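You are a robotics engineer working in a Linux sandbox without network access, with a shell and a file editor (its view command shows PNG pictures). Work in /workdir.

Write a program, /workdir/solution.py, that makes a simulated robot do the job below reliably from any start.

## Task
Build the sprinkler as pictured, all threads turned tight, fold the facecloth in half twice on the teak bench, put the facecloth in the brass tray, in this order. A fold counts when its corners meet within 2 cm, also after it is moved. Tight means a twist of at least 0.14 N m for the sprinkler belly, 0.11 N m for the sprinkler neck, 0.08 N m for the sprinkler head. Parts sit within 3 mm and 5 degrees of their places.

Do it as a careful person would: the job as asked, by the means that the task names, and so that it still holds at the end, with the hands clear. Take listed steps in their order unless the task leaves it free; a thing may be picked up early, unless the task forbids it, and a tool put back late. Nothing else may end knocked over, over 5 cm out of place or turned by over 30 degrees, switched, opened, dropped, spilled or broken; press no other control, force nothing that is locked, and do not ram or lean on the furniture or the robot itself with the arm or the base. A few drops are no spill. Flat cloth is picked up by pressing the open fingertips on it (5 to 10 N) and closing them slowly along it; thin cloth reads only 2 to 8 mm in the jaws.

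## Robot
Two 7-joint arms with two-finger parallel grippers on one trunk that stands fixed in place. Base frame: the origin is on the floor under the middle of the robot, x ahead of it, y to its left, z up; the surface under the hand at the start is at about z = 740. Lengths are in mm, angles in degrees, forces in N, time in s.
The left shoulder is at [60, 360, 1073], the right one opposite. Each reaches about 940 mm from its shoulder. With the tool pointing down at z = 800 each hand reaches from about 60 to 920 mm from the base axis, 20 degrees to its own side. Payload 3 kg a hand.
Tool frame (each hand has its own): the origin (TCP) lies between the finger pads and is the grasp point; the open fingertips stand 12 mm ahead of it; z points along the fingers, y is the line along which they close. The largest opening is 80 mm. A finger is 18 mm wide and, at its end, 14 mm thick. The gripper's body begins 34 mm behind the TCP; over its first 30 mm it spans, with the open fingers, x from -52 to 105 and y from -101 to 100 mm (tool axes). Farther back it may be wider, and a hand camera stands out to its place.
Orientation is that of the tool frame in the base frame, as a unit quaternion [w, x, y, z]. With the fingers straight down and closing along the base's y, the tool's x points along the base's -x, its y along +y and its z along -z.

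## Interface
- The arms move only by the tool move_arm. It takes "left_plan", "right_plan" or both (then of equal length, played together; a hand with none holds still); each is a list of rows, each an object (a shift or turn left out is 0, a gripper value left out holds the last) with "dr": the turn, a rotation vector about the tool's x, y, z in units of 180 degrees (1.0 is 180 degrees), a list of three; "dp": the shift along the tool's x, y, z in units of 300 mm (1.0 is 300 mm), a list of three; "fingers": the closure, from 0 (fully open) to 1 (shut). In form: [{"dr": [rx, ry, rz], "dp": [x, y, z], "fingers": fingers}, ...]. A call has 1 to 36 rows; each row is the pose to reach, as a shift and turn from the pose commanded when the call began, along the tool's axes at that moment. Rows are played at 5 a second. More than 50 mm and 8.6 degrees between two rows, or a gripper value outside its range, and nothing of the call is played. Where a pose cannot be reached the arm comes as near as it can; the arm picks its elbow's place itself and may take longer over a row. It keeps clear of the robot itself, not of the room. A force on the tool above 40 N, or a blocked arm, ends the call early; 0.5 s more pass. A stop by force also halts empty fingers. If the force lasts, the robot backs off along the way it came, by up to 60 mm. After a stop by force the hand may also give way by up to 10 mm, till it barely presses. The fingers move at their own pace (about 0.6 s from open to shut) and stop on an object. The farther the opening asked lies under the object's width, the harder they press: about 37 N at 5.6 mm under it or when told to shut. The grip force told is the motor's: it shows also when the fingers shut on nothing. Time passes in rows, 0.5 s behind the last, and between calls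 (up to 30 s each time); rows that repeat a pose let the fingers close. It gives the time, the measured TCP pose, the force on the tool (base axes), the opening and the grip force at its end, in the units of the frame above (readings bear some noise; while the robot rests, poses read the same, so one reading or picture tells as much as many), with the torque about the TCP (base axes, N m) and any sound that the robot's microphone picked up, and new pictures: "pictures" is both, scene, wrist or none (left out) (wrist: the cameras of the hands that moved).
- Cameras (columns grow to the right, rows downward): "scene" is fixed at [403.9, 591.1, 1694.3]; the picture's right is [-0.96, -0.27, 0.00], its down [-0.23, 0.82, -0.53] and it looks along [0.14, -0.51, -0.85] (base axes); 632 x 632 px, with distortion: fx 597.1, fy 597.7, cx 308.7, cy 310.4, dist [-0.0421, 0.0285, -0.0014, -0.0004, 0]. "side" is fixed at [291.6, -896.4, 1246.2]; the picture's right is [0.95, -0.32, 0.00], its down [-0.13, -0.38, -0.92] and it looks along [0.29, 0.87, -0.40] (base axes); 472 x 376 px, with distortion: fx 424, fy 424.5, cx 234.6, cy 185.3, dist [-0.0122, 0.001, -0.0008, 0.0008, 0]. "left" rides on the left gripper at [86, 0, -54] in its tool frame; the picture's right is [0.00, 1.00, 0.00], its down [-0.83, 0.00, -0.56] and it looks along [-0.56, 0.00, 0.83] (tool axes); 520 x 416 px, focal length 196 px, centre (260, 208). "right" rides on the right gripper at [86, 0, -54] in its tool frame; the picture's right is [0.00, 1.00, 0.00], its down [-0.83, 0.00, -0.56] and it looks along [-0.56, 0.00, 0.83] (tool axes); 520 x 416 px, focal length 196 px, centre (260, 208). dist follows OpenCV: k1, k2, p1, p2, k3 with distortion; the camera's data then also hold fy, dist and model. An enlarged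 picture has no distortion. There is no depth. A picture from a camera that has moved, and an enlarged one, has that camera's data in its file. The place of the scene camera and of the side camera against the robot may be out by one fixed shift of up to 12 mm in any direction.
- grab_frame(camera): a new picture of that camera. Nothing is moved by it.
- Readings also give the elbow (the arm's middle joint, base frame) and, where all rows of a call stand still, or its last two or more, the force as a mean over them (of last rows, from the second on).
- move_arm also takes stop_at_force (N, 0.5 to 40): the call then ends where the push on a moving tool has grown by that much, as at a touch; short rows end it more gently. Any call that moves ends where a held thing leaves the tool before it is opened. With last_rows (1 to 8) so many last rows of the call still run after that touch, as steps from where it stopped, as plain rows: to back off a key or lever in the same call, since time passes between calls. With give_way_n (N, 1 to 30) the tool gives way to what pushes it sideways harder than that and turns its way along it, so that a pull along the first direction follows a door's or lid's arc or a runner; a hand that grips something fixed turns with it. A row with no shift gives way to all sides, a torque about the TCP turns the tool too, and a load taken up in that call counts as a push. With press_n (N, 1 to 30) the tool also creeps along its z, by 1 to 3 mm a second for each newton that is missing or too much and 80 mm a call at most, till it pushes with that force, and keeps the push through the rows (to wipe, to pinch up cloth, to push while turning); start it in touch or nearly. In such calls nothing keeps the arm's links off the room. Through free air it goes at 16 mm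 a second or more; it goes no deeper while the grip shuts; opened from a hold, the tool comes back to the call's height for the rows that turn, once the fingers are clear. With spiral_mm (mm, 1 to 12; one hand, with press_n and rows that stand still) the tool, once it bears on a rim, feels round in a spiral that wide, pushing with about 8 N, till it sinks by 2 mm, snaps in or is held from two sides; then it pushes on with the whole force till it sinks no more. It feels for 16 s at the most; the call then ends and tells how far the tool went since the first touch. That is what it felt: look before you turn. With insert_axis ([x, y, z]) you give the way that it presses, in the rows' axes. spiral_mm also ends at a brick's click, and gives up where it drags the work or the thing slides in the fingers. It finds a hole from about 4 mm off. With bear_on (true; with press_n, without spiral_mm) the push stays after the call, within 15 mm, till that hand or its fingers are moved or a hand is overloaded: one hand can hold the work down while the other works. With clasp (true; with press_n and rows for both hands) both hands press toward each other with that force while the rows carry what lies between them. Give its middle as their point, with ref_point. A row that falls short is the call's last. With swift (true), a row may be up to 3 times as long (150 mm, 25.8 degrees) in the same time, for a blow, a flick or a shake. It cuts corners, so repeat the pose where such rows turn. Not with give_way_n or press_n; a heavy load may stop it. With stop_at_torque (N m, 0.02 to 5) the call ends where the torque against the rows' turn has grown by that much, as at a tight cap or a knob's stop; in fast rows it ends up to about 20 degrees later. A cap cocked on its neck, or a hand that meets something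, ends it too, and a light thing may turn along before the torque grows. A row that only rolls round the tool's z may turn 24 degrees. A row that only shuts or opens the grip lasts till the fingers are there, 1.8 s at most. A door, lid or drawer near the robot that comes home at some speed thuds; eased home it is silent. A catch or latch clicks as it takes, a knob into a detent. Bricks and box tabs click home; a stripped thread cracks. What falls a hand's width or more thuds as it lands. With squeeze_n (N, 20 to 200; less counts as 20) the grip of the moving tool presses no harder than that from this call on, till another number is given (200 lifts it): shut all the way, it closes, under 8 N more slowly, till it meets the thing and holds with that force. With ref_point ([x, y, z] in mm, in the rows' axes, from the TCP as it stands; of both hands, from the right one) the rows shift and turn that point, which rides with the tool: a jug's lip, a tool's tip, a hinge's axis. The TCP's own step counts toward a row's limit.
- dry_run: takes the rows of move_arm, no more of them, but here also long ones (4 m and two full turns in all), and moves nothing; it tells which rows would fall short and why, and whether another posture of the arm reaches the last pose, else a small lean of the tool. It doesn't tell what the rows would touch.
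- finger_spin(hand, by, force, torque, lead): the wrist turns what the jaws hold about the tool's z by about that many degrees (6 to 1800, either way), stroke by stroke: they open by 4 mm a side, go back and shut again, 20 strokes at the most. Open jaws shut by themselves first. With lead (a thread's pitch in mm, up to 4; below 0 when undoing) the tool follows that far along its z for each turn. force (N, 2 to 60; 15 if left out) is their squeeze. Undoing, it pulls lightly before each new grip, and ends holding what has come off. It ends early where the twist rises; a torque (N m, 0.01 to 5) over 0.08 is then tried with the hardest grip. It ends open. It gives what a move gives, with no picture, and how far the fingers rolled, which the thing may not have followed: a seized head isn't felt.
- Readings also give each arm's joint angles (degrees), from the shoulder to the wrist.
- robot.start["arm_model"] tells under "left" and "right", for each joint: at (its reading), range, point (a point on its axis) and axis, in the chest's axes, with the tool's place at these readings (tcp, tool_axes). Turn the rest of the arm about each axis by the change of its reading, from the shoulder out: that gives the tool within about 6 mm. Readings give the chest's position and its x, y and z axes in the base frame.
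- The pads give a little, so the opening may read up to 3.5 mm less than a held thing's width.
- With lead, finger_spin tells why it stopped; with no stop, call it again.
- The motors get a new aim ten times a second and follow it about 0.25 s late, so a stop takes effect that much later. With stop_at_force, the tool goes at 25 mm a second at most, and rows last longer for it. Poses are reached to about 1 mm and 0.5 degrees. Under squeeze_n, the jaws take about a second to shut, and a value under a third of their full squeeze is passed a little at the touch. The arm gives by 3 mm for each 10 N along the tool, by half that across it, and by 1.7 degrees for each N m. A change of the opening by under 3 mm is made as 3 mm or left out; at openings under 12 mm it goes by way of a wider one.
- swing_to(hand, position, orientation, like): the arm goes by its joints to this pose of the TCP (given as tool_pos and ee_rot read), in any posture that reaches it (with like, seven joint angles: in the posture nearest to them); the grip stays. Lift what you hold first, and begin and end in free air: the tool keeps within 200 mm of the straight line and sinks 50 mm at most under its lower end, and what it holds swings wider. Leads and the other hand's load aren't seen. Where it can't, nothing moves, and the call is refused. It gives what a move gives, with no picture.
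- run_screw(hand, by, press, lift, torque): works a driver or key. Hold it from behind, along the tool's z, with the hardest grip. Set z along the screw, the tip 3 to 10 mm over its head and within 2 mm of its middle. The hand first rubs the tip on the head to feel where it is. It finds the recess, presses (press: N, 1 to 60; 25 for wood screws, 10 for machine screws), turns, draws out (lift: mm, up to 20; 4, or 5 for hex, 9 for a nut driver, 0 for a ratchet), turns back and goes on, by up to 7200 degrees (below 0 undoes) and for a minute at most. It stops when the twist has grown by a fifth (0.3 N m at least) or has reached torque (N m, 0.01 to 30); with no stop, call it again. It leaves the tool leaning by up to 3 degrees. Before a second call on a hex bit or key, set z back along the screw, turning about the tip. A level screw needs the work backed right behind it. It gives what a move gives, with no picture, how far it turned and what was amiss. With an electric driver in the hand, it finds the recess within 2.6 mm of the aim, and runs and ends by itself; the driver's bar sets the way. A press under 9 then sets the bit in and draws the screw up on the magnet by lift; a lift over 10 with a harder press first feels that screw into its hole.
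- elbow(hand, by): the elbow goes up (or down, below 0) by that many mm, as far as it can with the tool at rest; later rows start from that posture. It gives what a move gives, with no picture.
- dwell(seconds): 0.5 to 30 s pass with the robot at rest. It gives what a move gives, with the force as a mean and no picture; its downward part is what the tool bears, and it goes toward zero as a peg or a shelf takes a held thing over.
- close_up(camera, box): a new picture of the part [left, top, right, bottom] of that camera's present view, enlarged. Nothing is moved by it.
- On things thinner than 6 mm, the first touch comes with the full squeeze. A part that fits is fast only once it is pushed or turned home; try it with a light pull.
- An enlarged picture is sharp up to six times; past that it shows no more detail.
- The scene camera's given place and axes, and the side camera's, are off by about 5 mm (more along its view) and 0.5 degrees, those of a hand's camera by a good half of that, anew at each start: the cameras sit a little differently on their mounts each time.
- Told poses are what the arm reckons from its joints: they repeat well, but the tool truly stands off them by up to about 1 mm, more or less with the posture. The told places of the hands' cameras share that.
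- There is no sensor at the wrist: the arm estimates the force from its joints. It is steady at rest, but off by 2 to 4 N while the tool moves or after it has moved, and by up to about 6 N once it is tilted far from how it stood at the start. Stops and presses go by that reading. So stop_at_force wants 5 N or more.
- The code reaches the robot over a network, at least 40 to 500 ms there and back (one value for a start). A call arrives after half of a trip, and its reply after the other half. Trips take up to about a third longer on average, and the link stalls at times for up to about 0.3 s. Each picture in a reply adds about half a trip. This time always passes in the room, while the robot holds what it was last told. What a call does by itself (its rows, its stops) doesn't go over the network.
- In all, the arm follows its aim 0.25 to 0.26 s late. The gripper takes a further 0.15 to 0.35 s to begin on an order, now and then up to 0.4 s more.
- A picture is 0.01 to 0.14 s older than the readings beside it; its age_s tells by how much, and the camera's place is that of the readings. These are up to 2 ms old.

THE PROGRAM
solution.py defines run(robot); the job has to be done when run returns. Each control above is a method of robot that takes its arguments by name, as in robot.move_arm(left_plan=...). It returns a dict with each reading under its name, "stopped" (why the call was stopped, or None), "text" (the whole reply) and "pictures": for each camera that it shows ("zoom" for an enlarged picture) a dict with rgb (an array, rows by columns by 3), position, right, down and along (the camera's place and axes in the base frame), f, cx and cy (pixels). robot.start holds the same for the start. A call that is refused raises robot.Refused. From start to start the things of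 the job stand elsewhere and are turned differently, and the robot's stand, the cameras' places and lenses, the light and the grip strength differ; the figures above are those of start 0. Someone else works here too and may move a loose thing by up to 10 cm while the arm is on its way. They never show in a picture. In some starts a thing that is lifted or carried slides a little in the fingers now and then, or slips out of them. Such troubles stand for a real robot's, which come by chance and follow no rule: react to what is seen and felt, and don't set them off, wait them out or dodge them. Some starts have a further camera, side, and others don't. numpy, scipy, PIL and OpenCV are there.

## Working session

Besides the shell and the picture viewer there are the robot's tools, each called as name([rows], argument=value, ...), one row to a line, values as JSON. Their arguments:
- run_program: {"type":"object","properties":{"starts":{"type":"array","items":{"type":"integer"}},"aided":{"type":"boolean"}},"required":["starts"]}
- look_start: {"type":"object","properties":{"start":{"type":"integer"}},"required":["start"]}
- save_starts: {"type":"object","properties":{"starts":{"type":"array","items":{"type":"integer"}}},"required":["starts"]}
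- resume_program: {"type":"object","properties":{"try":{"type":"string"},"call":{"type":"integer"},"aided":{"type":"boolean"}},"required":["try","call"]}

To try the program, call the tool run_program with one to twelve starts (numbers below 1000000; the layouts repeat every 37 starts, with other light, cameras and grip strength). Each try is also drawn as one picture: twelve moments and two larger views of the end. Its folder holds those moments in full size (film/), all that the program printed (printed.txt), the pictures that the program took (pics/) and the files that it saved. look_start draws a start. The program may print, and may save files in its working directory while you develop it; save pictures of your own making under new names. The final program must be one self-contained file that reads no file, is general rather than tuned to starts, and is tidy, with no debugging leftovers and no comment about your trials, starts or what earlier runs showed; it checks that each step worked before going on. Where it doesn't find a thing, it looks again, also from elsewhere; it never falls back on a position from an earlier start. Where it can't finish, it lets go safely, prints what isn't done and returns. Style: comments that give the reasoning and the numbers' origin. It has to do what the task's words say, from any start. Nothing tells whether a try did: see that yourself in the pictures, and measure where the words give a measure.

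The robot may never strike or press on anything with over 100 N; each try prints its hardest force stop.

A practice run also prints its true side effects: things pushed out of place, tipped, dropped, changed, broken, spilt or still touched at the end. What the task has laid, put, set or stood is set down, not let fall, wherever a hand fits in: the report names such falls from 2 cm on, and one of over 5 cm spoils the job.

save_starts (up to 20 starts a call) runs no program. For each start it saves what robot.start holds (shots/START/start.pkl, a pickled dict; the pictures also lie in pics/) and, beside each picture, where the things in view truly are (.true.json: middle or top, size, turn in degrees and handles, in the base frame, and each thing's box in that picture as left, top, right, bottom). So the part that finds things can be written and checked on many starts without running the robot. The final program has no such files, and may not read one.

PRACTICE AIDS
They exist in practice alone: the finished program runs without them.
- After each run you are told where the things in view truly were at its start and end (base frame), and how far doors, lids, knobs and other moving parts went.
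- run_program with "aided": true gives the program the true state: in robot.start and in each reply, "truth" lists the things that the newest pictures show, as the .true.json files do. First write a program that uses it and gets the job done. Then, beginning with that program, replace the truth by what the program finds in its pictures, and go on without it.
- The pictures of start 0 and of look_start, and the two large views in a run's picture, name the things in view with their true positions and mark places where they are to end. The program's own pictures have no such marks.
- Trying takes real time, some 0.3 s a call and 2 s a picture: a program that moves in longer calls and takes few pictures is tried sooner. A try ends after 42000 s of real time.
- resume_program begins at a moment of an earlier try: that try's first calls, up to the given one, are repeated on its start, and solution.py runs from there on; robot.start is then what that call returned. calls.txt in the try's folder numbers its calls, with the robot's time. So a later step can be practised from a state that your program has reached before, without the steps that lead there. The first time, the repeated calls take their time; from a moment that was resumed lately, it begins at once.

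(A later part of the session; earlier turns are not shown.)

```bash
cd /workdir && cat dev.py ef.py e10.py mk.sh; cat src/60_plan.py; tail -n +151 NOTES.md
```

```text
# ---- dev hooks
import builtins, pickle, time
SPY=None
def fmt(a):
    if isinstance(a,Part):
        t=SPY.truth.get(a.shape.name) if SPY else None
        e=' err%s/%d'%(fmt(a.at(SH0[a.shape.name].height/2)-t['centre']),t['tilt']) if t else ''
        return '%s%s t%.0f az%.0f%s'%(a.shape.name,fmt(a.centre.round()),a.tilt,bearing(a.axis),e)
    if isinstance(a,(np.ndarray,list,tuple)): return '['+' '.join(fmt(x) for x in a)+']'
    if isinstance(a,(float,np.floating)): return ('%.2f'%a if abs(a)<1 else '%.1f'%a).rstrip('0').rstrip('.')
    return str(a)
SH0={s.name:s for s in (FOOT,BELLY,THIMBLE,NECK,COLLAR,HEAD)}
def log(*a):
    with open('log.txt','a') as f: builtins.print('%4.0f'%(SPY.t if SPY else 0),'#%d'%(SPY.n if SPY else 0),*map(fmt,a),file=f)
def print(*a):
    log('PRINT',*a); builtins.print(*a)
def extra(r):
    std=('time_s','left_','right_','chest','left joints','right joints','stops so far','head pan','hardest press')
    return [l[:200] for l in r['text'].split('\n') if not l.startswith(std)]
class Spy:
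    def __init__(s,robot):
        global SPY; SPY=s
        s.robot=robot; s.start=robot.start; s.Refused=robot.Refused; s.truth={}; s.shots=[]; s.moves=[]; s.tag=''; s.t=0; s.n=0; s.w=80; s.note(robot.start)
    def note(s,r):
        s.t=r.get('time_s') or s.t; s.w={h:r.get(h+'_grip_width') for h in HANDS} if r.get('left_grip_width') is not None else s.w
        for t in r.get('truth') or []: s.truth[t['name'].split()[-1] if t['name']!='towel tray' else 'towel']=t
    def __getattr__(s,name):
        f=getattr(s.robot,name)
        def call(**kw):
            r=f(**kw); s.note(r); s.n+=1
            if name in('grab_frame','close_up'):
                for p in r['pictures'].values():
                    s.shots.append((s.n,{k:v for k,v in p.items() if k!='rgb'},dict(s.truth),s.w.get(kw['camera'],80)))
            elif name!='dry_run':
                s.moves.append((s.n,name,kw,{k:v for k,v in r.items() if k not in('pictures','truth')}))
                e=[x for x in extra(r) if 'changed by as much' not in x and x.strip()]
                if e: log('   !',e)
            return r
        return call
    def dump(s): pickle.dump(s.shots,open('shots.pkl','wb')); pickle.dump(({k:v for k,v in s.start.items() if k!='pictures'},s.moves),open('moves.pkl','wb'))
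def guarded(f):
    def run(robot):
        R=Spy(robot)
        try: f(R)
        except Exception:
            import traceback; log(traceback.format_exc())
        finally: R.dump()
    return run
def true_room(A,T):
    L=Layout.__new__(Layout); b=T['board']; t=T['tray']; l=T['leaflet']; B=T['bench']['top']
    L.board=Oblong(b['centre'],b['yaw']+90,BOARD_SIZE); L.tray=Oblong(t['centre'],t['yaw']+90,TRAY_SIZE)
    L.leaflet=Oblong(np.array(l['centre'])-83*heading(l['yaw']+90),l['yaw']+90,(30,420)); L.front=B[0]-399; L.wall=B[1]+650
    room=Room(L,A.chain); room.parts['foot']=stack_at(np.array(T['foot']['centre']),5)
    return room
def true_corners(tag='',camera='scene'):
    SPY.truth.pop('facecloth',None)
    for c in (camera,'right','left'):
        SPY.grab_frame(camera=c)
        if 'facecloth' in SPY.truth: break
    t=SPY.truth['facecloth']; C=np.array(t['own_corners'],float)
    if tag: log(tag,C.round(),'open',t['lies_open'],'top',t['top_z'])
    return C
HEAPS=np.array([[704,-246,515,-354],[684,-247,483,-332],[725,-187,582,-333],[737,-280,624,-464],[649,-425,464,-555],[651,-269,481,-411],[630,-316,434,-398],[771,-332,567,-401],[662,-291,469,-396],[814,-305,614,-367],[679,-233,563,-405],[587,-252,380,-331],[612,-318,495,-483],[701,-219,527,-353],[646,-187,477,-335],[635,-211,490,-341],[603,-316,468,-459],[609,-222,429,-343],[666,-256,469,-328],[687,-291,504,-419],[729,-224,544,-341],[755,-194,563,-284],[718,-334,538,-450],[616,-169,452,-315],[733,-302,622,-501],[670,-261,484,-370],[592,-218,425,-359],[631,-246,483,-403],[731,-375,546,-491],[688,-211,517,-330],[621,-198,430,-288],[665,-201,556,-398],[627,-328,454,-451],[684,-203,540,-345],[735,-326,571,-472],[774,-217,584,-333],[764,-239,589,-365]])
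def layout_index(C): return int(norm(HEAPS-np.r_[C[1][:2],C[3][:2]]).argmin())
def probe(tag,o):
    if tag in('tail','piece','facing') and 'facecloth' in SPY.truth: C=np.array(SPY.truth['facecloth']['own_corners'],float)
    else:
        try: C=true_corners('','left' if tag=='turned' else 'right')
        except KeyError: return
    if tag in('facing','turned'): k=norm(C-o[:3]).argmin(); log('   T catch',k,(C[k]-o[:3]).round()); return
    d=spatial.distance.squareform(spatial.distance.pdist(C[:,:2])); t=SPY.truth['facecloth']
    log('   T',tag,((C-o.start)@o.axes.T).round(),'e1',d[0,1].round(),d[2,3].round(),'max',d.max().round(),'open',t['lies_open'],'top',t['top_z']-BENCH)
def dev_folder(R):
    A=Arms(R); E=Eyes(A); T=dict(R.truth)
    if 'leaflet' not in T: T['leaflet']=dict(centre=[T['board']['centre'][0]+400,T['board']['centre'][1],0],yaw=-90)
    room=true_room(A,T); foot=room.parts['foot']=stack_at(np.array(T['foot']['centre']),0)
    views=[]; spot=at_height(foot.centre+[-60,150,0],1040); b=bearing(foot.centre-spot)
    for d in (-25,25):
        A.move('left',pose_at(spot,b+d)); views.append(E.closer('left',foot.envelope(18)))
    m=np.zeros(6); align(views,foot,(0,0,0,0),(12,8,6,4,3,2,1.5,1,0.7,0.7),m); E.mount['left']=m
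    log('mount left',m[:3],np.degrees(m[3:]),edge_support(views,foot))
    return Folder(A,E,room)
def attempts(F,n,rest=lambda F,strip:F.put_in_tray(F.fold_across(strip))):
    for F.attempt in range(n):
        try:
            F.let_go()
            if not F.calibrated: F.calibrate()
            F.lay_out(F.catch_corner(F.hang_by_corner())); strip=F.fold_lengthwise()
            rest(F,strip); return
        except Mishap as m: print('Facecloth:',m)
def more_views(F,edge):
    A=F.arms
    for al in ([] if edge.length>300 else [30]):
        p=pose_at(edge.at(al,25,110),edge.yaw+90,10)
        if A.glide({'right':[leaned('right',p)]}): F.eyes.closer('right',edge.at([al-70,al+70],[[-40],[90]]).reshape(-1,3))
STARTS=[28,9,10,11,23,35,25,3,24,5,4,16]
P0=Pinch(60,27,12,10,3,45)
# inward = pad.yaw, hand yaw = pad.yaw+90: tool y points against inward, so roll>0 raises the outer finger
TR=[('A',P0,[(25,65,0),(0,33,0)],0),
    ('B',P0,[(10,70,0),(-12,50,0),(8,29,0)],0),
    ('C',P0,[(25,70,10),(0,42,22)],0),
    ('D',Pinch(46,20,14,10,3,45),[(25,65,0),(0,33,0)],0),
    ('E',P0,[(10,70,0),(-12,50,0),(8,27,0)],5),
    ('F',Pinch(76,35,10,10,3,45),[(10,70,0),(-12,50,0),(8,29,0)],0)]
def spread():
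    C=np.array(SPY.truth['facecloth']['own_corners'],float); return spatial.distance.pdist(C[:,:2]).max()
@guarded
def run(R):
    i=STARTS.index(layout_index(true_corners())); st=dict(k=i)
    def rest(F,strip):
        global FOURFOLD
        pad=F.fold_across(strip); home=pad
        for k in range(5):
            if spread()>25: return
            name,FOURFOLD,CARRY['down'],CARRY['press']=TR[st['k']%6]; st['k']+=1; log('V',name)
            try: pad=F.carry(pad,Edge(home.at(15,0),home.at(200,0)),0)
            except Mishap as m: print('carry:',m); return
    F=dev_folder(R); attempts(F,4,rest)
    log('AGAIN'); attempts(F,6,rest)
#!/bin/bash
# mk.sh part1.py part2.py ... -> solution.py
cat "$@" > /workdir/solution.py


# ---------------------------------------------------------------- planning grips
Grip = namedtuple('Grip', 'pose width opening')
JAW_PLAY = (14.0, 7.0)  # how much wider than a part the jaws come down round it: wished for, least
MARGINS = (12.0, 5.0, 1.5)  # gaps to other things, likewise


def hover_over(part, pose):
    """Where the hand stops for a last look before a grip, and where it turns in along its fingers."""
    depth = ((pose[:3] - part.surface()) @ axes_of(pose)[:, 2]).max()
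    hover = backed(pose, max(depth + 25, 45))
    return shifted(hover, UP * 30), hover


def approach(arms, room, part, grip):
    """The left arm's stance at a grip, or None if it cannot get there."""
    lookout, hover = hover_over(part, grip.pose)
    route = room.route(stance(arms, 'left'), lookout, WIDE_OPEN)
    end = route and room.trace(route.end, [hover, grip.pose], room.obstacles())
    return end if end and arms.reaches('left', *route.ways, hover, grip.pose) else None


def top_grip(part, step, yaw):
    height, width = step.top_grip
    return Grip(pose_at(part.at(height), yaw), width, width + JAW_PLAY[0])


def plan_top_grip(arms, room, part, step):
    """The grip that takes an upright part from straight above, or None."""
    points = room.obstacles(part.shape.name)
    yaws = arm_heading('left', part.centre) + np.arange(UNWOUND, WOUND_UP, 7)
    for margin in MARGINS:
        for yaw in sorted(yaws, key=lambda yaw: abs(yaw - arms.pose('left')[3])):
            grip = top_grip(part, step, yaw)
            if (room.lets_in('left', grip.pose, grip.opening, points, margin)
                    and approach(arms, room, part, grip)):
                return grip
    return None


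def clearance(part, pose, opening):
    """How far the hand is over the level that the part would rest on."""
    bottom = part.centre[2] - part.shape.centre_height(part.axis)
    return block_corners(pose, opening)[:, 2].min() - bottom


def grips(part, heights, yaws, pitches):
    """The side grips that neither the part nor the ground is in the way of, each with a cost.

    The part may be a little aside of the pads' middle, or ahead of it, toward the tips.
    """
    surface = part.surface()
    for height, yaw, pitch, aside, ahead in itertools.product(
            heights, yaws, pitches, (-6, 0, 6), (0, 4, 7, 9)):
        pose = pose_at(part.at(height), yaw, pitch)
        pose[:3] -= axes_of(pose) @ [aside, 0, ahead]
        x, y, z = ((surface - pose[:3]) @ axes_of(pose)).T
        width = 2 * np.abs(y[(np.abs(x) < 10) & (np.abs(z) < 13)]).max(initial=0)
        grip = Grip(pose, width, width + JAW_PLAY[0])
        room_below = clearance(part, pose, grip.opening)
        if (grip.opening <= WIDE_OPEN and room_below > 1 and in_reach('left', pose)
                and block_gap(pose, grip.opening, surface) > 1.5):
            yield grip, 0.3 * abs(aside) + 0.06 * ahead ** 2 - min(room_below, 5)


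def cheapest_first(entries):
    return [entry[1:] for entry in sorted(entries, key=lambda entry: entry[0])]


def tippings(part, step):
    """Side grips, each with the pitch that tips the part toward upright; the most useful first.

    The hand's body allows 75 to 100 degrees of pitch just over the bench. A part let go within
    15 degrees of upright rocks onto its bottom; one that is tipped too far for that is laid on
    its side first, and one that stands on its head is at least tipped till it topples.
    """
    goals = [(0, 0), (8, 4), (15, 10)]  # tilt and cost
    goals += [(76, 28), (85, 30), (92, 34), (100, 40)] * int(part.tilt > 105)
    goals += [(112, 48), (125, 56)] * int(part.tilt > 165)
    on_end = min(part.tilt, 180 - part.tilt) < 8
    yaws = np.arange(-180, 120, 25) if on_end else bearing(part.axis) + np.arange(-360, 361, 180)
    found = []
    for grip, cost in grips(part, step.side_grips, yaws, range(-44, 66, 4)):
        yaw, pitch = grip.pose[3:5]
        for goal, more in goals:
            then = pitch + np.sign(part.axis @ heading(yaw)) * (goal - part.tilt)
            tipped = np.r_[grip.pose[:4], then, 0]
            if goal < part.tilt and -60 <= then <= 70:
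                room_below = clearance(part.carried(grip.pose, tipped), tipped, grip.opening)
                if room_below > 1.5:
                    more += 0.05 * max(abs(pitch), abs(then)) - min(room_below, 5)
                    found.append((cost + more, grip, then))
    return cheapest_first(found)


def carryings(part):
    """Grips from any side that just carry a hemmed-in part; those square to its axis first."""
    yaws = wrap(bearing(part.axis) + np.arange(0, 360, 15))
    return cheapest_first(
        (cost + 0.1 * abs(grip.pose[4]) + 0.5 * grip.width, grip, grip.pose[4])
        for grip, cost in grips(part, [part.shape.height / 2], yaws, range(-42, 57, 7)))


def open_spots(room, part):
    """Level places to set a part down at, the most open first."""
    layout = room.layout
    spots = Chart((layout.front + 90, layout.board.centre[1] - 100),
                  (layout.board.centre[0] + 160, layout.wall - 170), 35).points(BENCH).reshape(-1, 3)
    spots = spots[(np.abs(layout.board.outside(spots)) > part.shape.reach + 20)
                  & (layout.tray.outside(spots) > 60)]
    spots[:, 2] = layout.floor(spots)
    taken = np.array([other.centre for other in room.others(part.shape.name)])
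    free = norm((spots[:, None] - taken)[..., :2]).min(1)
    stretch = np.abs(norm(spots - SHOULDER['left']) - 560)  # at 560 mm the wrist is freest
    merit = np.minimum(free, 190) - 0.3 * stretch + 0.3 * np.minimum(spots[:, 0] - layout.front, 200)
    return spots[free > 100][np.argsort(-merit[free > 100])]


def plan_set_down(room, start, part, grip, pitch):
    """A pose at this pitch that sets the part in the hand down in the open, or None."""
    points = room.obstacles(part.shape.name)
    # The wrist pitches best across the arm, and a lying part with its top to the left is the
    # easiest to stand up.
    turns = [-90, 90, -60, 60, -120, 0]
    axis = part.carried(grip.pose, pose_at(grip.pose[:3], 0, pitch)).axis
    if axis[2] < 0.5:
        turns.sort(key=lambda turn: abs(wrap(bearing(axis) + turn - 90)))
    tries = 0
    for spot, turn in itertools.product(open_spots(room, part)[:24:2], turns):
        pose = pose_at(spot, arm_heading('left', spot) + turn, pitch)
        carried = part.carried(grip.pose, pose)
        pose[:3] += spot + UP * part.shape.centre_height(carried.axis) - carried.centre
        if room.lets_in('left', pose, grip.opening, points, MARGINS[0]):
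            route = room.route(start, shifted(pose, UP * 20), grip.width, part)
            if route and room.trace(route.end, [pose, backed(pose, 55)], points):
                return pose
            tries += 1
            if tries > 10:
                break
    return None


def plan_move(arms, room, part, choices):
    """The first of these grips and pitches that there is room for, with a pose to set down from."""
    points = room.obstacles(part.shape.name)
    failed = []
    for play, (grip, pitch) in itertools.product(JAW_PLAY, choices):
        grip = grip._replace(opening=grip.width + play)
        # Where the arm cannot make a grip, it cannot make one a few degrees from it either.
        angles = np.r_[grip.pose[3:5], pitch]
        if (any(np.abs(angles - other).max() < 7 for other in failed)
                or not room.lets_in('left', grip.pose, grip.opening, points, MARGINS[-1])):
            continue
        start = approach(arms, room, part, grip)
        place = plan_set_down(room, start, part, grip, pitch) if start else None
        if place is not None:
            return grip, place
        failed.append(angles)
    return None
```

```bash
cd /workdir && cat src/50_room.py src/55_scout.py src/65_build.py
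```

```text
# ---------------------------------------------------------------- keeping clear
SHOULDER = {'left': np.array([60.0, 360.0, 1073.0]), 'right': np.array([60.0, -360.0, 1073.0])}
WRIST_BACK = 207.0  # from the TCP to the wrist's joint, by the arm's model
WOUND_UP, UNWOUND = 95.0, -150.0  # yaws, counted from the arm's heading, short of joint 7's ends


def arm_heading(hand, point):
    return bearing(point[:3] - SHOULDER[hand])


def in_reach(hand, pose):
    """A quick rule, drawn from dry runs, for the poses that an arm takes without changing posture."""
    wrist = backed(pose, WRIST_BACK)[:3]
    return (290 < norm(wrist - SHOULDER[hand]) < 725
            and UNWOUND - 8 < pose[3] - arm_heading(hand, wrist) < WOUND_UP + 8)


def block_gap(pose, opening, points):
    """The least distance from the hand to these points."""
    blocks = hand_blocks(opening)
    local = ((points - pose[:3]) @ axes_of(pose))[:, None]
    local = local[norm(local[:, 0] - [0, 0, -50]) < 165]
    return norm(np.maximum(np.maximum(blocks[:, 0] - local, local - blocks[:, 1]), 0)).min(initial=40)


def block_corners(pose, opening):
    blocks = hand_blocks(opening)
    corners = blocks[:, list(itertools.product((0, 1), repeat=3)), [0, 1, 2]].reshape(-1, 3)
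    return pose[:3] + corners @ axes_of(pose).T


Stance = namedtuple('Stance', 'hand pose joints')
Route = namedtuple('Route', 'ways end')


def stance(arms, hand):
    return Stance(hand, arms.pose(hand), arms.joints(hand))


class Room:
    """The things on the bench, for the hands and the arms to keep clear of."""

    def __init__(self, layout, chains):
        self.layout, self.chains = layout, chains
        self.solids = layout.solids()
        self.parts = {}  # by name; the foot stands for all that is built on it

    def others(self, name):
        return [part for key, part in self.parts.items() if key != name]

    def obstacles(self, but=None):
        return np.vstack([self.solids] + [part.surface() for part in self.others(but)])

    def ball_gap(self, centres, radii, points):
        """The least distance from these balls to the points, the wall and the ground."""
        gaps = [spatial.distance.cdist(centres, points).min(1), self.layout.wall - centres[:, 1],
                centres[:, 2] - self.layout.floor(centres)]
        return (np.min(gaps, axis=0) - radii).min()

    def gap(self, pose, opening, points, load=None):
        """The hand's least distance to the points and the wall; below 0 if it is too low."""
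        corners = block_corners(pose, opening)
        if (corners[:, 2] < self.layout.floor(corners) + 1).any():
            return -1.0
        gaps = [block_gap(pose, opening, points), self.layout.wall - 10 - corners[:, 1].max()]
        if load:
            gaps.append(self.ball_gap(load.centre[None], load.shape.reach, points))
        return min(gaps)

    def lets_in(self, hand, pose, opening, points, margin):
        """Whether the hand can come to this pose both from above and along its fingers."""
        way = [pose, *(backed(pose, d) for d in (20, 45, 70)),
               *(shifted(start, UP * d) for start in (pose, backed(pose, 60)) for d in (30, 70, 120))]
        return all(in_reach(hand, stage) for stage in way[:4]) and all(
            self.gap(stage, opening, points) >= margin for stage in way)

    def trace(self, start, ways, points):
        """The stance after these waypoints, if the joints get there and the links stay clear."""
        chain = self.chains[start.hand]
        postures = chain.track(start.joints, steps_through([start.pose, *ways], turn=12))
        # An arm that is nearer than 15 mm to something already may at least move away.
        margin = min(15, self.ball_gap(*chain.balls(start.joints), points) - 3)
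        if postures and all(self.ball_gap(*chain.balls(q), points) > margin for q in postures[::-1]):
            return Stance(start.hand, ways[-1], postures[-1])
        return None

    def route(self, start, goal, opening, load=None):
        """The lowest way up, across and down to a pose that is clear, or None."""
        points = self.obstacles(load and load.shape.name)

        def crossings():
            for z in start.pose[2] + np.arange(0, 330, 30):
                first, last = at_height(start.pose, z), at_height(goal, max(z, goal[2]))
                upright = [np.r_[pose[:4], 0, 0] for pose in (first, last)]
                for ways in ([first, last], [first, *upright, last]):
                    if all(self.gap(pose, opening, points, load and load.carried(start.pose, pose)) > 18
                           for pose in steps_through(ways, stride=25, turn=12)):
                        yield ways

        for ways in itertools.islice(crossings(), 5):
            end = self.trace(start, [*ways, goal], points)
            if end:
                return Route(ways, end)
        return None


def straighten(arms, room, hand):
    """Move by move the shoulder's joints wind up against each other; this undoes it in time."""
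    if np.abs(arms.joints(hand)[[0, 2]]).max() > 50:
        # Here the upper arm stands upright, so those joints turn back without moving the hand.
        travel(arms, room, hand, pose_at(SHOULDER[hand] + [530, 0, 20]))
        arms.unwind(hand)
        log('  unwound', arms.joints(hand), arms.pose(hand))


LOOSE_TOP = BOARD_TOP + NECK.height + 30  # under this the TCP may meet a thing that was moved


def travel(arms, room, hand, goal, opening=None, load=None):
    """Takes the hand up, across and down to a pose."""
    route = room.route(stance(arms, hand), goal, max(arms.width(hand), opening or 0), load)
    if not route:
        raise Mishap('there was no clear way')
    first, *ways = route.ways
    if first[2] > arms.pose(hand)[2] + 1:
        arms.move(hand, first)
    arms.move(hand, *ways, at_height(goal, np.clip(LOOSE_TOP, goal[2], ways[-1][2])), opening=opening)
    if arms.pose(hand)[2] > goal[2] + 2 and arms.feel(hand, goal):
        raise Mishap('something was in the way')


# ---------------------------------------------------------------- looking at the sprinkler
OVERVIEW = pose_at((430, 280, 1090), pitch=15)  # shows the bench from the tray to the wall
# From the board's middle: x, y and the pitch at which the fingers hide none of the parts.
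SURVEY = ((-15, -140, 15), (-100, 0, 5), (-15, 140, 15), (-60, 280, 10))
# Yaw from the arm's heading, pitch and distance. Seen from opposite sides, a camera's errors
# cancel; to measure those errors takes two distances as well.
STUDY = ((85, -10, 130), (-30, -10, 130), (-145, -10, 130))
CALIBRATION = ((90, 0, 120), (10, 0, 220), (-70, 0, 120), (-145, 0, 190))
SURE = 0.3  # fitted parts score 0.4 to 0.7, and fits to the wrong thing under 0.25


class Scout:
    """Finds the sprinkler's parts with the left hand's camera and keeps the room up to date."""

    def __init__(self, arms, eyes):
        self.arms, self.eyes = arms, eyes
        self.room = None
        self.calibrated = False

    def survey(self, built, started, attempt):
        """Looks the bench over for the foot, with the parts that are on it, and the loose parts."""
        aside = heading(137 * attempt) * min(25 * attempt, 50)  # each time from other places
        now = self.arms.pose('left')
        self.arms.move('left', at_height(now, max(now[2], 1060)))
        self.arms.move('left', shifted(OVERVIEW, aside), opening=WIDE_OPEN)
        self.arms.raise_elbow('left')
        whole = self.eyes.whole('left')
        board = Layout([whole]).board
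        # The parts start on the board or just beside it. Later they may be anywhere up to the wall.
        area = Oblong(board.centre + [-20, 90 * bool(attempt), 0], 0, (480, 700) if attempt else (420, 420))
        views = []
        for x, y, pitch in SURVEY[:4 if attempt else 3]:
            spot = np.maximum(board.centre + [x, y, 0] + aside, [350, 0, 1040])
            self.arms.move('left', pose_at(spot, pitch=pitch))
            views.append(self.eyes.closer('left', area.corners(), tiles=2))
        if not self.calibrated:
            self.find_parts([whole, *views], area, [[FOOT]])
            self.calibrate()
            for view in (whole, *views):
                view.remount(self.eyes.mount['left'])
        loose = [step.shape for step in STEPS[built + started:]]
        # A small shape fits inside a large thing, so the large ones are found first.
        self.find_parts([whole, *views], area, [[STACKS[built + started]]] + [
            [shape] for shape in loose if shape.reach > 30] + [[s for s in loose if s.reach <= 30]])

    def find_parts(self, views, area, groups):
        self.room = Room(Layout(views), self.arms.chain)
        search = Search(views[1:], self.room.layout)
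        log('  layout', self.room.layout.front - SPY.truth['bench']['top'][0], self.room.layout.wall - SPY.truth['bench']['top'][1]) if 'bench' in SPY.truth else 0
        for shapes in groups:
            while shapes:
                part, sure = search.find(shapes, area.centre, np.r_[area.half + 30, 0], count=2)
                log('  found', part, sure)
                if sure < 0.25:
                    break
                self.room.parts[part.shape.name] = part
                search.explain(part)
                shapes = [shape for shape in shapes if shape is not part.shape]
        if 'foot' not in self.room.parts:
            raise Mishap('the foot was not seen')

    def viewpoint(self, part, yaw, pitch, distance):
        """The pose nearest to the one asked for that is free and points the fingers at the part."""
        points = self.room.obstacles()
        choices = itertools.product(range(-60, 61, 20), (0, 15, 30, 45), (0, 40, 80, 130, 190))
        for turn, lean, more in sorted(choices, key=lambda c: abs(c[0]) + c[1] + c[2] / 3):
            pose = pose_at(part.centre, arm_heading('left', part.centre) + yaw + turn, pitch + lean)
            pose = backed(pose, distance + more)
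            if (in_reach('left', pose) and self.room.gap(pose, WIDE_OPEN, points) > 25
                    and self.room.route(stance(self.arms, 'left'), pose, WIDE_OPEN)):
                return pose
        raise Mishap(f'there was no place to see the {part.shape.name} from')

    def look_round(self, part, looks):
        """Enlarged pictures of a part from several sides."""
        straighten(self.arms, self.room, 'left')
        wound = self.arms.pose('left')[3] - arm_heading('left', part.centre)
        views = []
        for look in looks[::1 if abs(looks[0][0] - wound) < abs(looks[-1][0] - wound) else -1]:
            travel(self.arms, self.room, 'left', self.viewpoint(part, *look), WIDE_OPEN)
            self.arms.raise_elbow('left')
            views.append(self.eyes.closer('left', part.envelope(18)))
        return views

    def calibrate(self):
        """Measures how the camera sits on the hand, with the foot on the board as the mark."""
        foot = self.room.parts['foot']
        # The other parts are not known yet, so the hand keeps over the tallest.
        views = self.look_round(foot, CALIBRATION)
        mount = np.zeros(6)
        foot = align(views, stack_at(foot.centre, 0), (6, 6, 0, 0), (12, 8, 6, 4, 3, 2, 1.5, 1, 0.7, 0.7), mount)
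        log('  mount', mount[:3], np.degrees(mount[3:]), foot, edge_support(views, foot))
        if min(edge_support([view], foot) for view in views) < 0.45:
            raise Mishap('the foot did not stay put while it was looked at')
        self.eyes.mount['left'], self.calibrated = mount, True

    def study(self, name):
        """Looks closely at a loose part and returns it as it now lies."""
        if name not in self.room.parts:
            raise Mishap(f'the {name} was not seen')
        part = self.room.parts[name]
        search = Search(self.look_round(part, STUDY), self.room.layout)
        for other in self.room.others(name):
            search.explain(other)
        part, sure = search.find([part.shape], part.centre, np.array([18, 18, 0]), known=[part])
        log('  study', part, sure, 'turned', max([f[1] for f in search.fits if f[0].axis @ part.axis < 0.9] + [0]))
        if sure < SURE:
            raise Mishap(f'the {name} was not where it had been')
        self.room.parts[name] = part
        return part

    def locate_stack(self, views, count):
        """The foot with so many parts on it, as these pictures show it."""
        before = stack_at(self.room.parts['foot'].centre, count)
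        stack = align(views, before, (8, 8, 0.5, 0), windows=(12, 9, 6, 4, 3, 2, 1.5, 1, 0.7))
        log('  stack', stack, stack.centre - before.centre, [edge_support([v], stack) for v in views])
        if min(edge_support([view], stack) for view in views) < 0.3:
            raise Mishap('the foot was not where it had been')
        return stack

    def inspect(self, built):
        """Looks at the next step's seat. Returns its part, or None if that is not there."""
        step = STEPS[built]
        whole = stack_at(self.room.parts['foot'].centre, built + 1)
        views = self.look_round(whole, STUDY)
        stack = self.locate_stack(views, built)
        self.room.parts['foot'] = stack_at(stack.centre, built + 1)
        seated = stack.at(step.seat + step.shape.height / 2)
        fits = [align(views, Part(step.shape, seated + UP * rise), (1, 1, 2, 3), windows=(3, 2, 1.5, 1, 0.7))
                for rise in (0, 4, 8)]
        part = max(fits, key=lambda fit: edge_support(views, fit))
        log('  inspect', part, edge_support(views, part), part.centre - seated)
        return part if edge_support(views, part) > 0.3 else None


# ---------------------------------------------------------------- building the sprinkler
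STROKE = WOUND_UP - UNWOUND - 5
# The foot is loose on the board. A light push keeps it still while a thread runs in. It then
# slips round at about 0.013 N m for each newton, so the push sets the twist and also limits it.
LIGHT_PUSH, FIRM_PUSHES = 7, (15, 18, 21, 24)
# A part finds its seat from about 1.2 mm off, so these aims leave no gap between them.
NUDGES = [np.zeros(3)] + [heading(angle) * reach for reach, count in ((1.4, 6), (2.8, 12))
                          for angle in np.arange(count) * 360 / count]
CROWDED = 125  # nearer to the foot than this, the hand's body may not fit in beside the stack


class Builder:
    """Builds the sprinkler on its foot with the left hand."""

    def __init__(self, arms, eyes):
        self.arms, self.eyes = arms, eyes
        self.scout = Scout(arms, eyes)
        self.built = 0  # steps that are done
        self.started = False  # whether the next step's part has got onto its seat
        self.held = None  # the part in the hand as it lay when it was taken, and the grip

    @property
    def room(self):
        return self.scout.room

    def build(self):
        """Returns whether the sprinkler is complete."""
        mishaps = []  # how many steps were done at each
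        while mishaps.count(self.built) < 8:
            try:
                self.free_the_hand()
                self.scout.survey(self.built, self.started, len(mishaps))
                while self.built < len(STEPS):
                    self.add(STEPS[self.built])
                return True
            except Mishap as mishap:
                print(f'Sprinkler: {mishap}.')
                mishaps.append(self.built)
        return False

    def add(self, step):
        if self.started:
            part = self.on_its_seat(step)
            self.take(part, top_grip(part, step, arm_heading('left', part.centre) + WOUND_UP))
        else:
            if self.built < 3:
                self.clear_round_the_foot()
            self.take(*self.ready(step))
            self.insert(step)
        if step.thread:
            self.screw(step)
        else:
            self.arms.roll('left', 20, press_n=LIGHT_PUSH)  # a little turn lets it slip home
        self.let_go()
        part = self.on_its_seat(step)
        if abs(part.at(0)[2] - BOARD_TOP - step.seat) > 2.5 or part.tilt > 4:
            raise Mishap(f'the {step.shape.name} is not home')
        self.built, self.started = self.built + 1, False

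    def on_its_seat(self, step):
        part = self.scout.inspect(self.built)
        if part is None:
            self.started = False
            raise Mishap(f'the {step.shape.name} is not on its seat')
        return part

    def ready(self, step):
        """Gets a part to stand upright where it can be taken from above. Returns it and that grip."""
        name = step.shape.name
        for _ in range(7):
            part = self.scout.study(name)
            grip = plan_top_grip(self.arms, self.room, part, step) if part.tilt < 6 else None
            if grip:
                return part, grip
            if not self.shift(part, step):  # clear the nearest neighbour away
                loose = [other for other in self.room.others(name) if other.shape.name != 'foot']
                loose.sort(key=lambda other: norm(other.surface() - part.centre).min())
                if not (loose and self.shift(self.scout.study(loose[0].shape.name))):
                    raise Mishap(f'there was no way to take the {name}')
        raise Mishap(f'the {name} would not stand up')

    def shift(self, part, step=None):
        """Sets a part down in the open; for a step, nearer upright. Returns whether there was a way."""
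        plan = (step and part.tilt >= 6 and plan_move(self.arms, self.room, part, tippings(part, step))
                or plan_move(self.arms, self.room, part, carryings(part)))
        log('  move', plan)
        if plan:
            self.take(part, plan[0])
            self.set_down(plan[1])
        return bool(plan)

    def clear_round_the_foot(self):
        """Moves the last parts off, where the hand could not get at them beside the tall neck."""
        for step in STEPS[3:]:
            part = self.room.parts.get(step.shape.name)
            if part and norm((part.centre - self.room.parts['foot'].centre)[:2]) < CROWDED:
                self.shift(self.scout.study(step.shape.name), step)

    def take(self, part, grip):
        """Grips a part, if it is still where it was seen."""
        arms, name, pose = self.arms, part.shape.name, grip.pose
        lookout, hover = hover_over(part, pose)
        travel(arms, self.room, 'left', lookout, WIDE_OPEN)
        view = self.eyes.closer('left', part.envelope(8))
        again = align([view], part, (1, 1, 0.5, 1), windows=(1.5, 1, 0.7))
        log('  check', name, again.centre - part.centre, edge_support([view], again))
        if edge_support([view], again) < 0.3 or norm(again.centre - part.centre) > 2.5:
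            raise Mishap(f'the {name} has moved')
        arms.grip(['left'], grip.opening)
        if arms.feel('left', hover, pose) and norm((arms.pose('left') - pose)[:3]) > 2.5:
            raise Mishap(f'the hand touched something on its way to the {name}')
        arms.grip(['left'], 0)
        self.held = (part, grip._replace(pose=arms.pose('left')))
        log('  took', name, arms.width('left'), grip.width, (arms.pose('left') - pose))
        self.check_hold()

    def check_hold(self):
        part, grip = self.held
        # A part gripped askew, or at a flange, may go over onto a narrower piece.
        if not grip.width / 2 < self.arms.width('left') < grip.width + 5:
            raise Mishap(f'the {part.shape.name} is not properly in the hand')

    def load(self):
        part, grip = self.held
        return part.carried(grip.pose, self.arms.pose('left'))

    def set_down(self, place):
        arms = self.arms
        travel(arms, self.room, 'left', shifted(place, UP * 20), load=self.load())
        self.check_hold()
        arms.feel('left', shifted(place, -UP * 3), stride=2)
        log('  set down', arms.pose('left') - place, arms.width('left'))
        arms.move('left', shifted(arms.pose('left'), UP * 1.0))
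        part = self.load()
        self.room.parts[part.shape.name] = part
        self.let_go()

    def let_go(self):
        """Takes the push off, opens the jaws just enough, and draws them back off the part."""
        arms = self.arms
        arms.ease('left')
        if self.held:
            arms.grip(['left'], max(self.held[1].opening, arms.width('left') + JAW_PLAY[-1]))
        self.held = None
        pose = arms.pose('left')
        arms.move('left', backed(pose, 15), backed(pose, 55), stride=15)

    def free_the_hand(self):
        """After a mishap: sets down what is still held, and backs off."""
        arms = self.arms
        if self.held and not self.started and arms.width('left') > 4:
            grip = Grip(arms.pose('left'), arms.width('left'), arms.width('left') + JAW_PLAY[0])
            self.held = (self.load(), grip)
            place = plan_set_down(self.room, stance(arms, 'left'), *self.held, grip.pose[4])
            if place is None:
                raise Mishap('there was no room to set the part down')
            self.set_down(place)
        elif self.held or arms.pose('left')[2] < 1000:
            self.let_go()

    def foot_of_load(self, step):
        """Where the bottom of the upright part in the hand is, counted from the TCP."""
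        pose = self.arms.pose('left')
        fingers = axes_of(pose)[:, 2]
        meant = Part(step.shape, pose[:3] + fingers * (step.top_grip[0] - step.shape.height / 2), -fingers)
        views = [self.eyes.closer('left', meant.envelope(14))]
        # It may have slid toward the tips.
        fits = [align(views, Part(step.shape, meant.centre + fingers * slid, -fingers),
                      (0.7, 0.7, 3, 2), windows=(4, 3, 2, 1.5, 1, 0.7)) for slid in (0, 5, 10, 15)]
        part = max(fits, key=lambda fit: edge_support(views, fit))
        log('  in hand', part.at(0) - meant.at(0), part.tilt, edge_support(views, part))
        if (edge_support(views, part) < SURE or part.tilt > 4
                or norm((part.centre - meant.centre)[:2]) > 3):
            raise Mishap(f'the {step.shape.name} has slipped askew in the hand')
        return part.at(0) - pose[:3]

    def insert(self, step):
        """Carries the held part over the stack and lowers it onto its seat."""
        arms, room, name = self.arms, self.room, step.shape.name
        stack = room.parts['foot']
        over = stack.at(stack.shape.height + step.top_grip[0] + 22)
        yaw = arm_heading('left', over) + WOUND_UP
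        travel(arms, room, 'left', pose_at(over, yaw - 180), load=self.load())
        views = [self.eyes.closer('left', stack.envelope(10))]
        arms.move('left', pose_at(over, yaw))
        views.append(self.eyes.closer('left', stack.envelope(10)))
        self.check_hold()
        stack = self.scout.locate_stack(views, self.built)
        offset = self.foot_of_load(step)
        seat = stack.at(step.seat + step.run)
        for nudge in NUDGES:
            aim = pose_at(seat + nudge - offset, yaw)
            clear = stack.at(stack.shape.height + 5)[2] - offset[2]
            arms.settle('left', at_height(aim, clear))
            arms.feel('left', shifted(aim, -UP * 4), stride=2)
            log('  inserted', name, nudge[:2], arms.pose('left') - aim, arms.reply['left_contact_force'])
            if arms.pose('left')[2] < aim[2] + 2.5:
                break
            arms.move('left', at_height(arms.pose('left'), clear + 10))
            self.check_hold()
            again = self.foot_of_load(step)
            if abs(again[2] - offset[2]) > 2.5:  # it has slid since
                offset = again
        else:
            raise Mishap(f'the {name} did not go in')
        arms.ease('left')
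        self.started = True
        del room.parts[name]
        room.parts['foot'] = stack_at(stack.centre, self.built + 1)

    def twist(self, **options):
        """Turns on in short steps and returns the mean torque, whose error changes with each move."""
        readings = []
        for _ in range(6):
            self.arms.roll('left', 7, **options)
            readings.append(self.arms.reply['left_ft_torque'][2])
        log('    twist', options, np.mean(readings), readings, self.arms.pose('left')[2], self.arms.width('left'))
        return np.mean(readings)

    def wind_back(self, pose, width):
        """Opens the jaws round the part and turns them back for the next stroke."""
        self.arms.ease('left')
        self.arms.grip(['left'], width + 10)
        self.arms.roll('left', self.arms.pose('left')[3] - pose[3])
        self.arms.move('left', pose)

    def screw(self, step):
        """Turns the held part in, stroke by stroke, till it bears the twist that the task asks for."""
        arms, thread, width = self.arms, step.thread, step.top_grip[1]
        home = at_height(arms.pose('left'), BOARD_TOP + step.seat + step.top_grip[0])
        strokes = int(np.ceil(thread.turns * 360 / STROKE))
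        for left in range(strokes)[::-1]:
            arms.roll('left', STROKE, press_n=LIGHT_PUSH)
            log('    stroke', arms.pose('left') - home, arms.width('left'), arms.reply['left_ft_torque'][2])
            self.wind_back(shifted(home, UP * step.run * left / strokes), width)
            if left:
                arms.grip(['left'], 0)
                self.check_hold()
        # What the torque reads with nothing in the jaws, over the same stretch of the turn.
        idle = np.mean([self.twist(), self.twist()])
        for push in FIRM_PUSHES:
            self.wind_back(home, width)
            arms.grip(['left'], 0)
            self.check_hold()
            for _ in range(3):
                if self.twist(press_n=push) - idle > thread.twist:
                    return
                if arms.pose('left')[2] < home[2] - 5:  # the pads have slid down the part
                    break
        raise Mishap(f'the {step.shape.name} did not come tight')
```

```bash
cd /workdir && ls runs | tail -15; ls runs/037_start28; cat runs/037_start28/log.txt | cut -c1-220 | head -120; cat tools/p.py
```

```text
036_start4
036_start5
036_start9
037_start10
037_start11
037_start16
037_start23
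037_start24
037_start25
037_start28
037_start3
037_start35
037_start4
037_start5
037_start9
calls.txt
film
film.png
log.txt
moves.pkl
pics
printed.txt
shots.pkl
solution.py
   6 #5 mount left [0.4 0.12 -3.2] [0.03 -0.1 0.26] 0.72
  16 #11   mount right [-0.68 2.4 -4.4] [-0.06 -0.06 0.11] 0.6
  20 #13   heap 12037 [734 -374.5 740] 36 0.96
  24 #15   corner [733.5 -378 740] 30 0.82
  32 #18   pressed right 16
  36 #19   pinched right 15.2 w 4 34.4
  53 #24   length 475
  76 #42   hang 7 [87 98 -352.6] 366 4.3
  84 #46   facing [20.4 95.9 -352.6] 1.4
  84 #46    T catch 2 [-2 4 -0]
  91 #49   caught 2.9
 111 #57   tail [12.3 12.6 0] [408.3 27.3 0] 396.3 2.1 -0.87 0.98 0.98
 111 #57    T tail [[398 2 4] [393 206 3] [56 258 -18] [-1 1 3]] e1 205 264 max 445 open 0.79 top 34
 120 #61   pressed left 15.7
 124 #62   pinched left 15.9 w 4.2 33.8
 130 #65   pressed right 15.8
 134 #66   pinched right 15.8 w 4.2 34.3
 144 #71   tail [0.01 31.4 0] [390.2 25.9 0] 390.2 -0.81 5.2 0.98 0.84
 144 #71    T tail [[394 103 115] [393 6 9] [-1 3 3] [1 100 115]] e1 97 97 max 408 open 0.51 top 135
 162 #77   piece [[-12 3] [395 3.6] [-8 135] [404 132]] 1 L [407 412] W [132 128.4]
 162 #77    T piece [[384 9 11] [394 5 3] [-2 2 3] [-7 6 7]] e1 11 6 max 401 open 0.51 top 26
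 172 #81   pressed right 16.3
 176 #82   pinched right 16.7 w 7.8 22.6
 181 #84   near [4.3 -9 0] 0.94
 181 #85    T arch [[214 2 158] [212 16 131] [23 2 3] [17 5 7]] e1 13 7 max 197 open 0.31 top 162
 193 #90   piece [[13 -0] [215 2] [17 138] [211 140]] 1 L [202 194] W [138 138]
 193 #90    T piece [[12 -2 17] [19 8 28] [23 2 3] [16 1 8]] e1 12 7 max 12 open 0.27 top 37
 195 #92 V A
 204 #96   pressed right 21.8
 208 #97   pinched right 21.4 w 15.2 34.3
 213 #99    T lifted [[137 3 226] [149 8 264] [148 6 214] [147 3 222]] e1 13 3 max 13 open 0.09 top 264
 220 #102    T down [[21 4 28] [34 9 66] [33 6 15] [31 2 24]] e1 13 4 max 13 open 0.23 top 66
 256 #106   piece [[-6 3] [190 -18] [2 138] [199 122]] 0.99 L [196 197] W [135 140]
 256 #106    T piece [[-8 6 12] [-4 13 27] [5 11 3] [-5 10 4]] e1 8 10 max 13 open 0.26 top 42
 259 #108 V B
 267 #112   pressed right 21.6
 270 #113    ! [stopped in row 5 (right hand): the held thing left the tool; the commanded pose is now the measured one]
 274 #114   pinched right 21.2 w 16.1 31.9
 279 #116    T lifted [[139 7 223] [142 10 259] [149 11 214] [147 7 218]] e1 4 4 max 11 open 0.08 top 265
 286 #119    T down [[31 7 24] [35 11 59] [42 10 16] [40 8 19]] e1 6 3 max 11 open 0.21 top 66
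 296 #123   piece [[-19 -2] [173 -12] [-20 132] [178 128]] 1 L [192 198] W [134 140]
 296 #123    T piece [[-20 4 13] [-1 1 23] [-14 9 3] [-21 9 6]] e1 19 7 max 22 open 0.25 top 46
 299 #125 V C
 307 #129   pressed right 23.4
 312 #130   pinched right 22.1 w 17.5 26.7
 317 #132    T lifted [[143 10 224] [162 21 263] [151 12 217] [147 12 216]] e1 22 4 max 22 open 0.09 top 263
 324 #135    T down [[24 10 39] [55 20 68] [28 11 28] [24 11 29]] e1 32 4 max 32 open 0.22 top 68
 331 #139   piece [[-26.4 8] [171 -21] [-14 135] [183 118]] 0.99 L [197.4 197] W [127 139]
 331 #139    T piece [[-31 16 13] [-4 19 25] [-23 17 3] [-31 20 5]] e1 27 9 max 27 open 0.26 top 47
 333 #141 AGAIN
 349 #149   pressed right 27.4
 353 #150   pinched right 26.1 w 4.2 33.7
 367 #155   unfolded 424.5
 389 #162   heap 13917 [627.5 -490 740] 246 0.91
 396 #164   corner [625.5 -489 740] 246 0.98
 404 #167   pressed right 16.4
 408 #168   pinched right 15.5 w 0 26.4
 408 #168 PRINT Facecloth: the pinch missed it
 425 #176   pressed right 35.2
 434 #177   pinched right 33.6 w 7.2 5.6
 435 #178    ! [stopped in row 4 (right hand): the held thing left the tool; the commanded pose is now the measured one]
 435 #178 PRINT Facecloth: stopped in row 4 (right hand): the held thing left the tool; the commanded pose is now the measured one
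 449 #186   pressed right 30.5
 458 #187   pinched right 27.7 w 4.8 4.6
 474 #192   unfolded 277.5
 510 #199   heap 10839 [599 -503.5 740] 228 0.88
 517 #201   corner [592.5 -493.5 740] 222 0.96
 524 #204   pressed right 20.4
 528 #205   pinched right 21.3 w 4.2 34
 541 #210   short 405
 550 #214   length 406.5
 550 #214 PRINT Facecloth: it did not hang by one corner
 561 #218   unwound [2.4 -3.5 -2.3 119.3 -0.3 64.7 0] [591 359.6 1092.7 -0.34 0.46 0.23]
 590 #227   pressed right 24.4
 598 #228   pinched right 23 w 6.3 6.7
 612 #233   unfolded 381
 635 #240   heap 13493 [506 -416.5 740] 216 0.92
 641 #242   corner [505.5 -409.5 740] 216 0.93
 649 #245   pressed right 18
 658 #246   pinched right 19.8 w 6.3 8.8
 671 #251   short 390
 681 #255   length 394.5
 681 #255 PRINT Facecloth: it did not hang by one corner
 692 #259   unwound [3.4 -3.9 -3.3 119.9 -0.2 64 0] [590.1 359.9 1093.3 -0.11 -0.11 -0.11]
 714 #264   unwound [5.6 -4 -5.7 120 0 63.8 -0.3] [590.4 -360.9 1092.8 0.23 -0.23 0.34]
 725 #270   pressed right 31.4
 734 #271   pinched right 30.3 w 5.3 8.4
 749 #276   unfolded 327
 759 #280   unwound [12.7 -4 -12.4 119.9 -1 64.2 0.9] [589.6 359.5 1092.7 0.11 0.11 0.11]
 776 #285   heap 14854 [476 -395.5 740] 192 0.89
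 782 #287   corner [475.5 -393 740] 192 0.96
 789 #290   pressed right 16.6
 798 #291   pinched right 16.3 w 4.4 5.9
 812 #296   length 475
 831 #311   hang 6 [57 77 -370.1] 378 4
 838 #315   facing [-10.7 76.3 -370.1] 0.74
 838 #315    T catch 3 [10 -3 -2]
 844 #318    T catch 3 [13 -12 -2]
 850 #321   caught 2.7
 862 #324    ! [left hand out of reach, approached as far as the arm can: row 6 (row 6: the arm would meet the other arm; short by 20.0 mm and 0.0 degrees)]
 862 #324 PRINT Facecloth: a pose was out of reach
 867 #326    ! [left hand out of reach, approached as far as the arm can: row 1 (row 1: the arm would meet the other arm; short by 8.0 mm and 0.0 degrees)]
 867 #326 PRINT Facecloth: a pose was out of reach
# p.py cols w h run:call[~k0~k1][,call...] ...  newest picture at or before that call (k0..k1 = neighbours) -> v/a.png
import pickle,glob,os,cv2,numpy as np,sys
cols,W,H=map(int,sys.argv[1:4]); ims=[]
for a in sys.argv[4:]:
    run,rest=a.split(':'); d=glob.glob(f'/workdir/runs/{run}')[0]; sh=pickle.load(open(d+'/shots.pkl','rb'))
    fs=sorted([f for f in glob.glob(d+'/pics/*.png') if not os.path.basename(f).startswith('000_')],key=lambda f:int(os.path.basename(f).split('_')[0]))[-len(sh):]
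    for t in rest.split(','):
        call,*k=map(int,t.split('~')); i0=([j for j,s in enumerate(sh) if s[0]<=call] or [0])[-1]
        for i in range(i0+(k[0] if k else 0),i0+(k[1] if k else 0)+1):
            c=np.zeros((H,W,3),np.uint8)
            if 0<=i<len(fs):
                im=cv2.imread(fs[i]); s=min(W/im.shape[1],H/im.shape[0]); r=cv2.resize(im,None,fx=s,fy=s,interpolation=cv2.INTER_AREA if s<1 else cv2.INTER_CUBIC)[:H,:W]; c[:r.shape[0],:r.shape[1]]=r
                cv2.putText(c,f'{os.path.basename(d).replace("start","")} #{sh[i][0]}',(3,12),0,0.42,(0,255,255),1)
            ims.append(c)
while len(ims)%cols: ims.append(ims[0]*0)
cv2.imwrite('/workdir/v/a.png',np.vstack([np.hstack(ims[i:i+cols]) for i in range(0,len(ims),cols)]))
```

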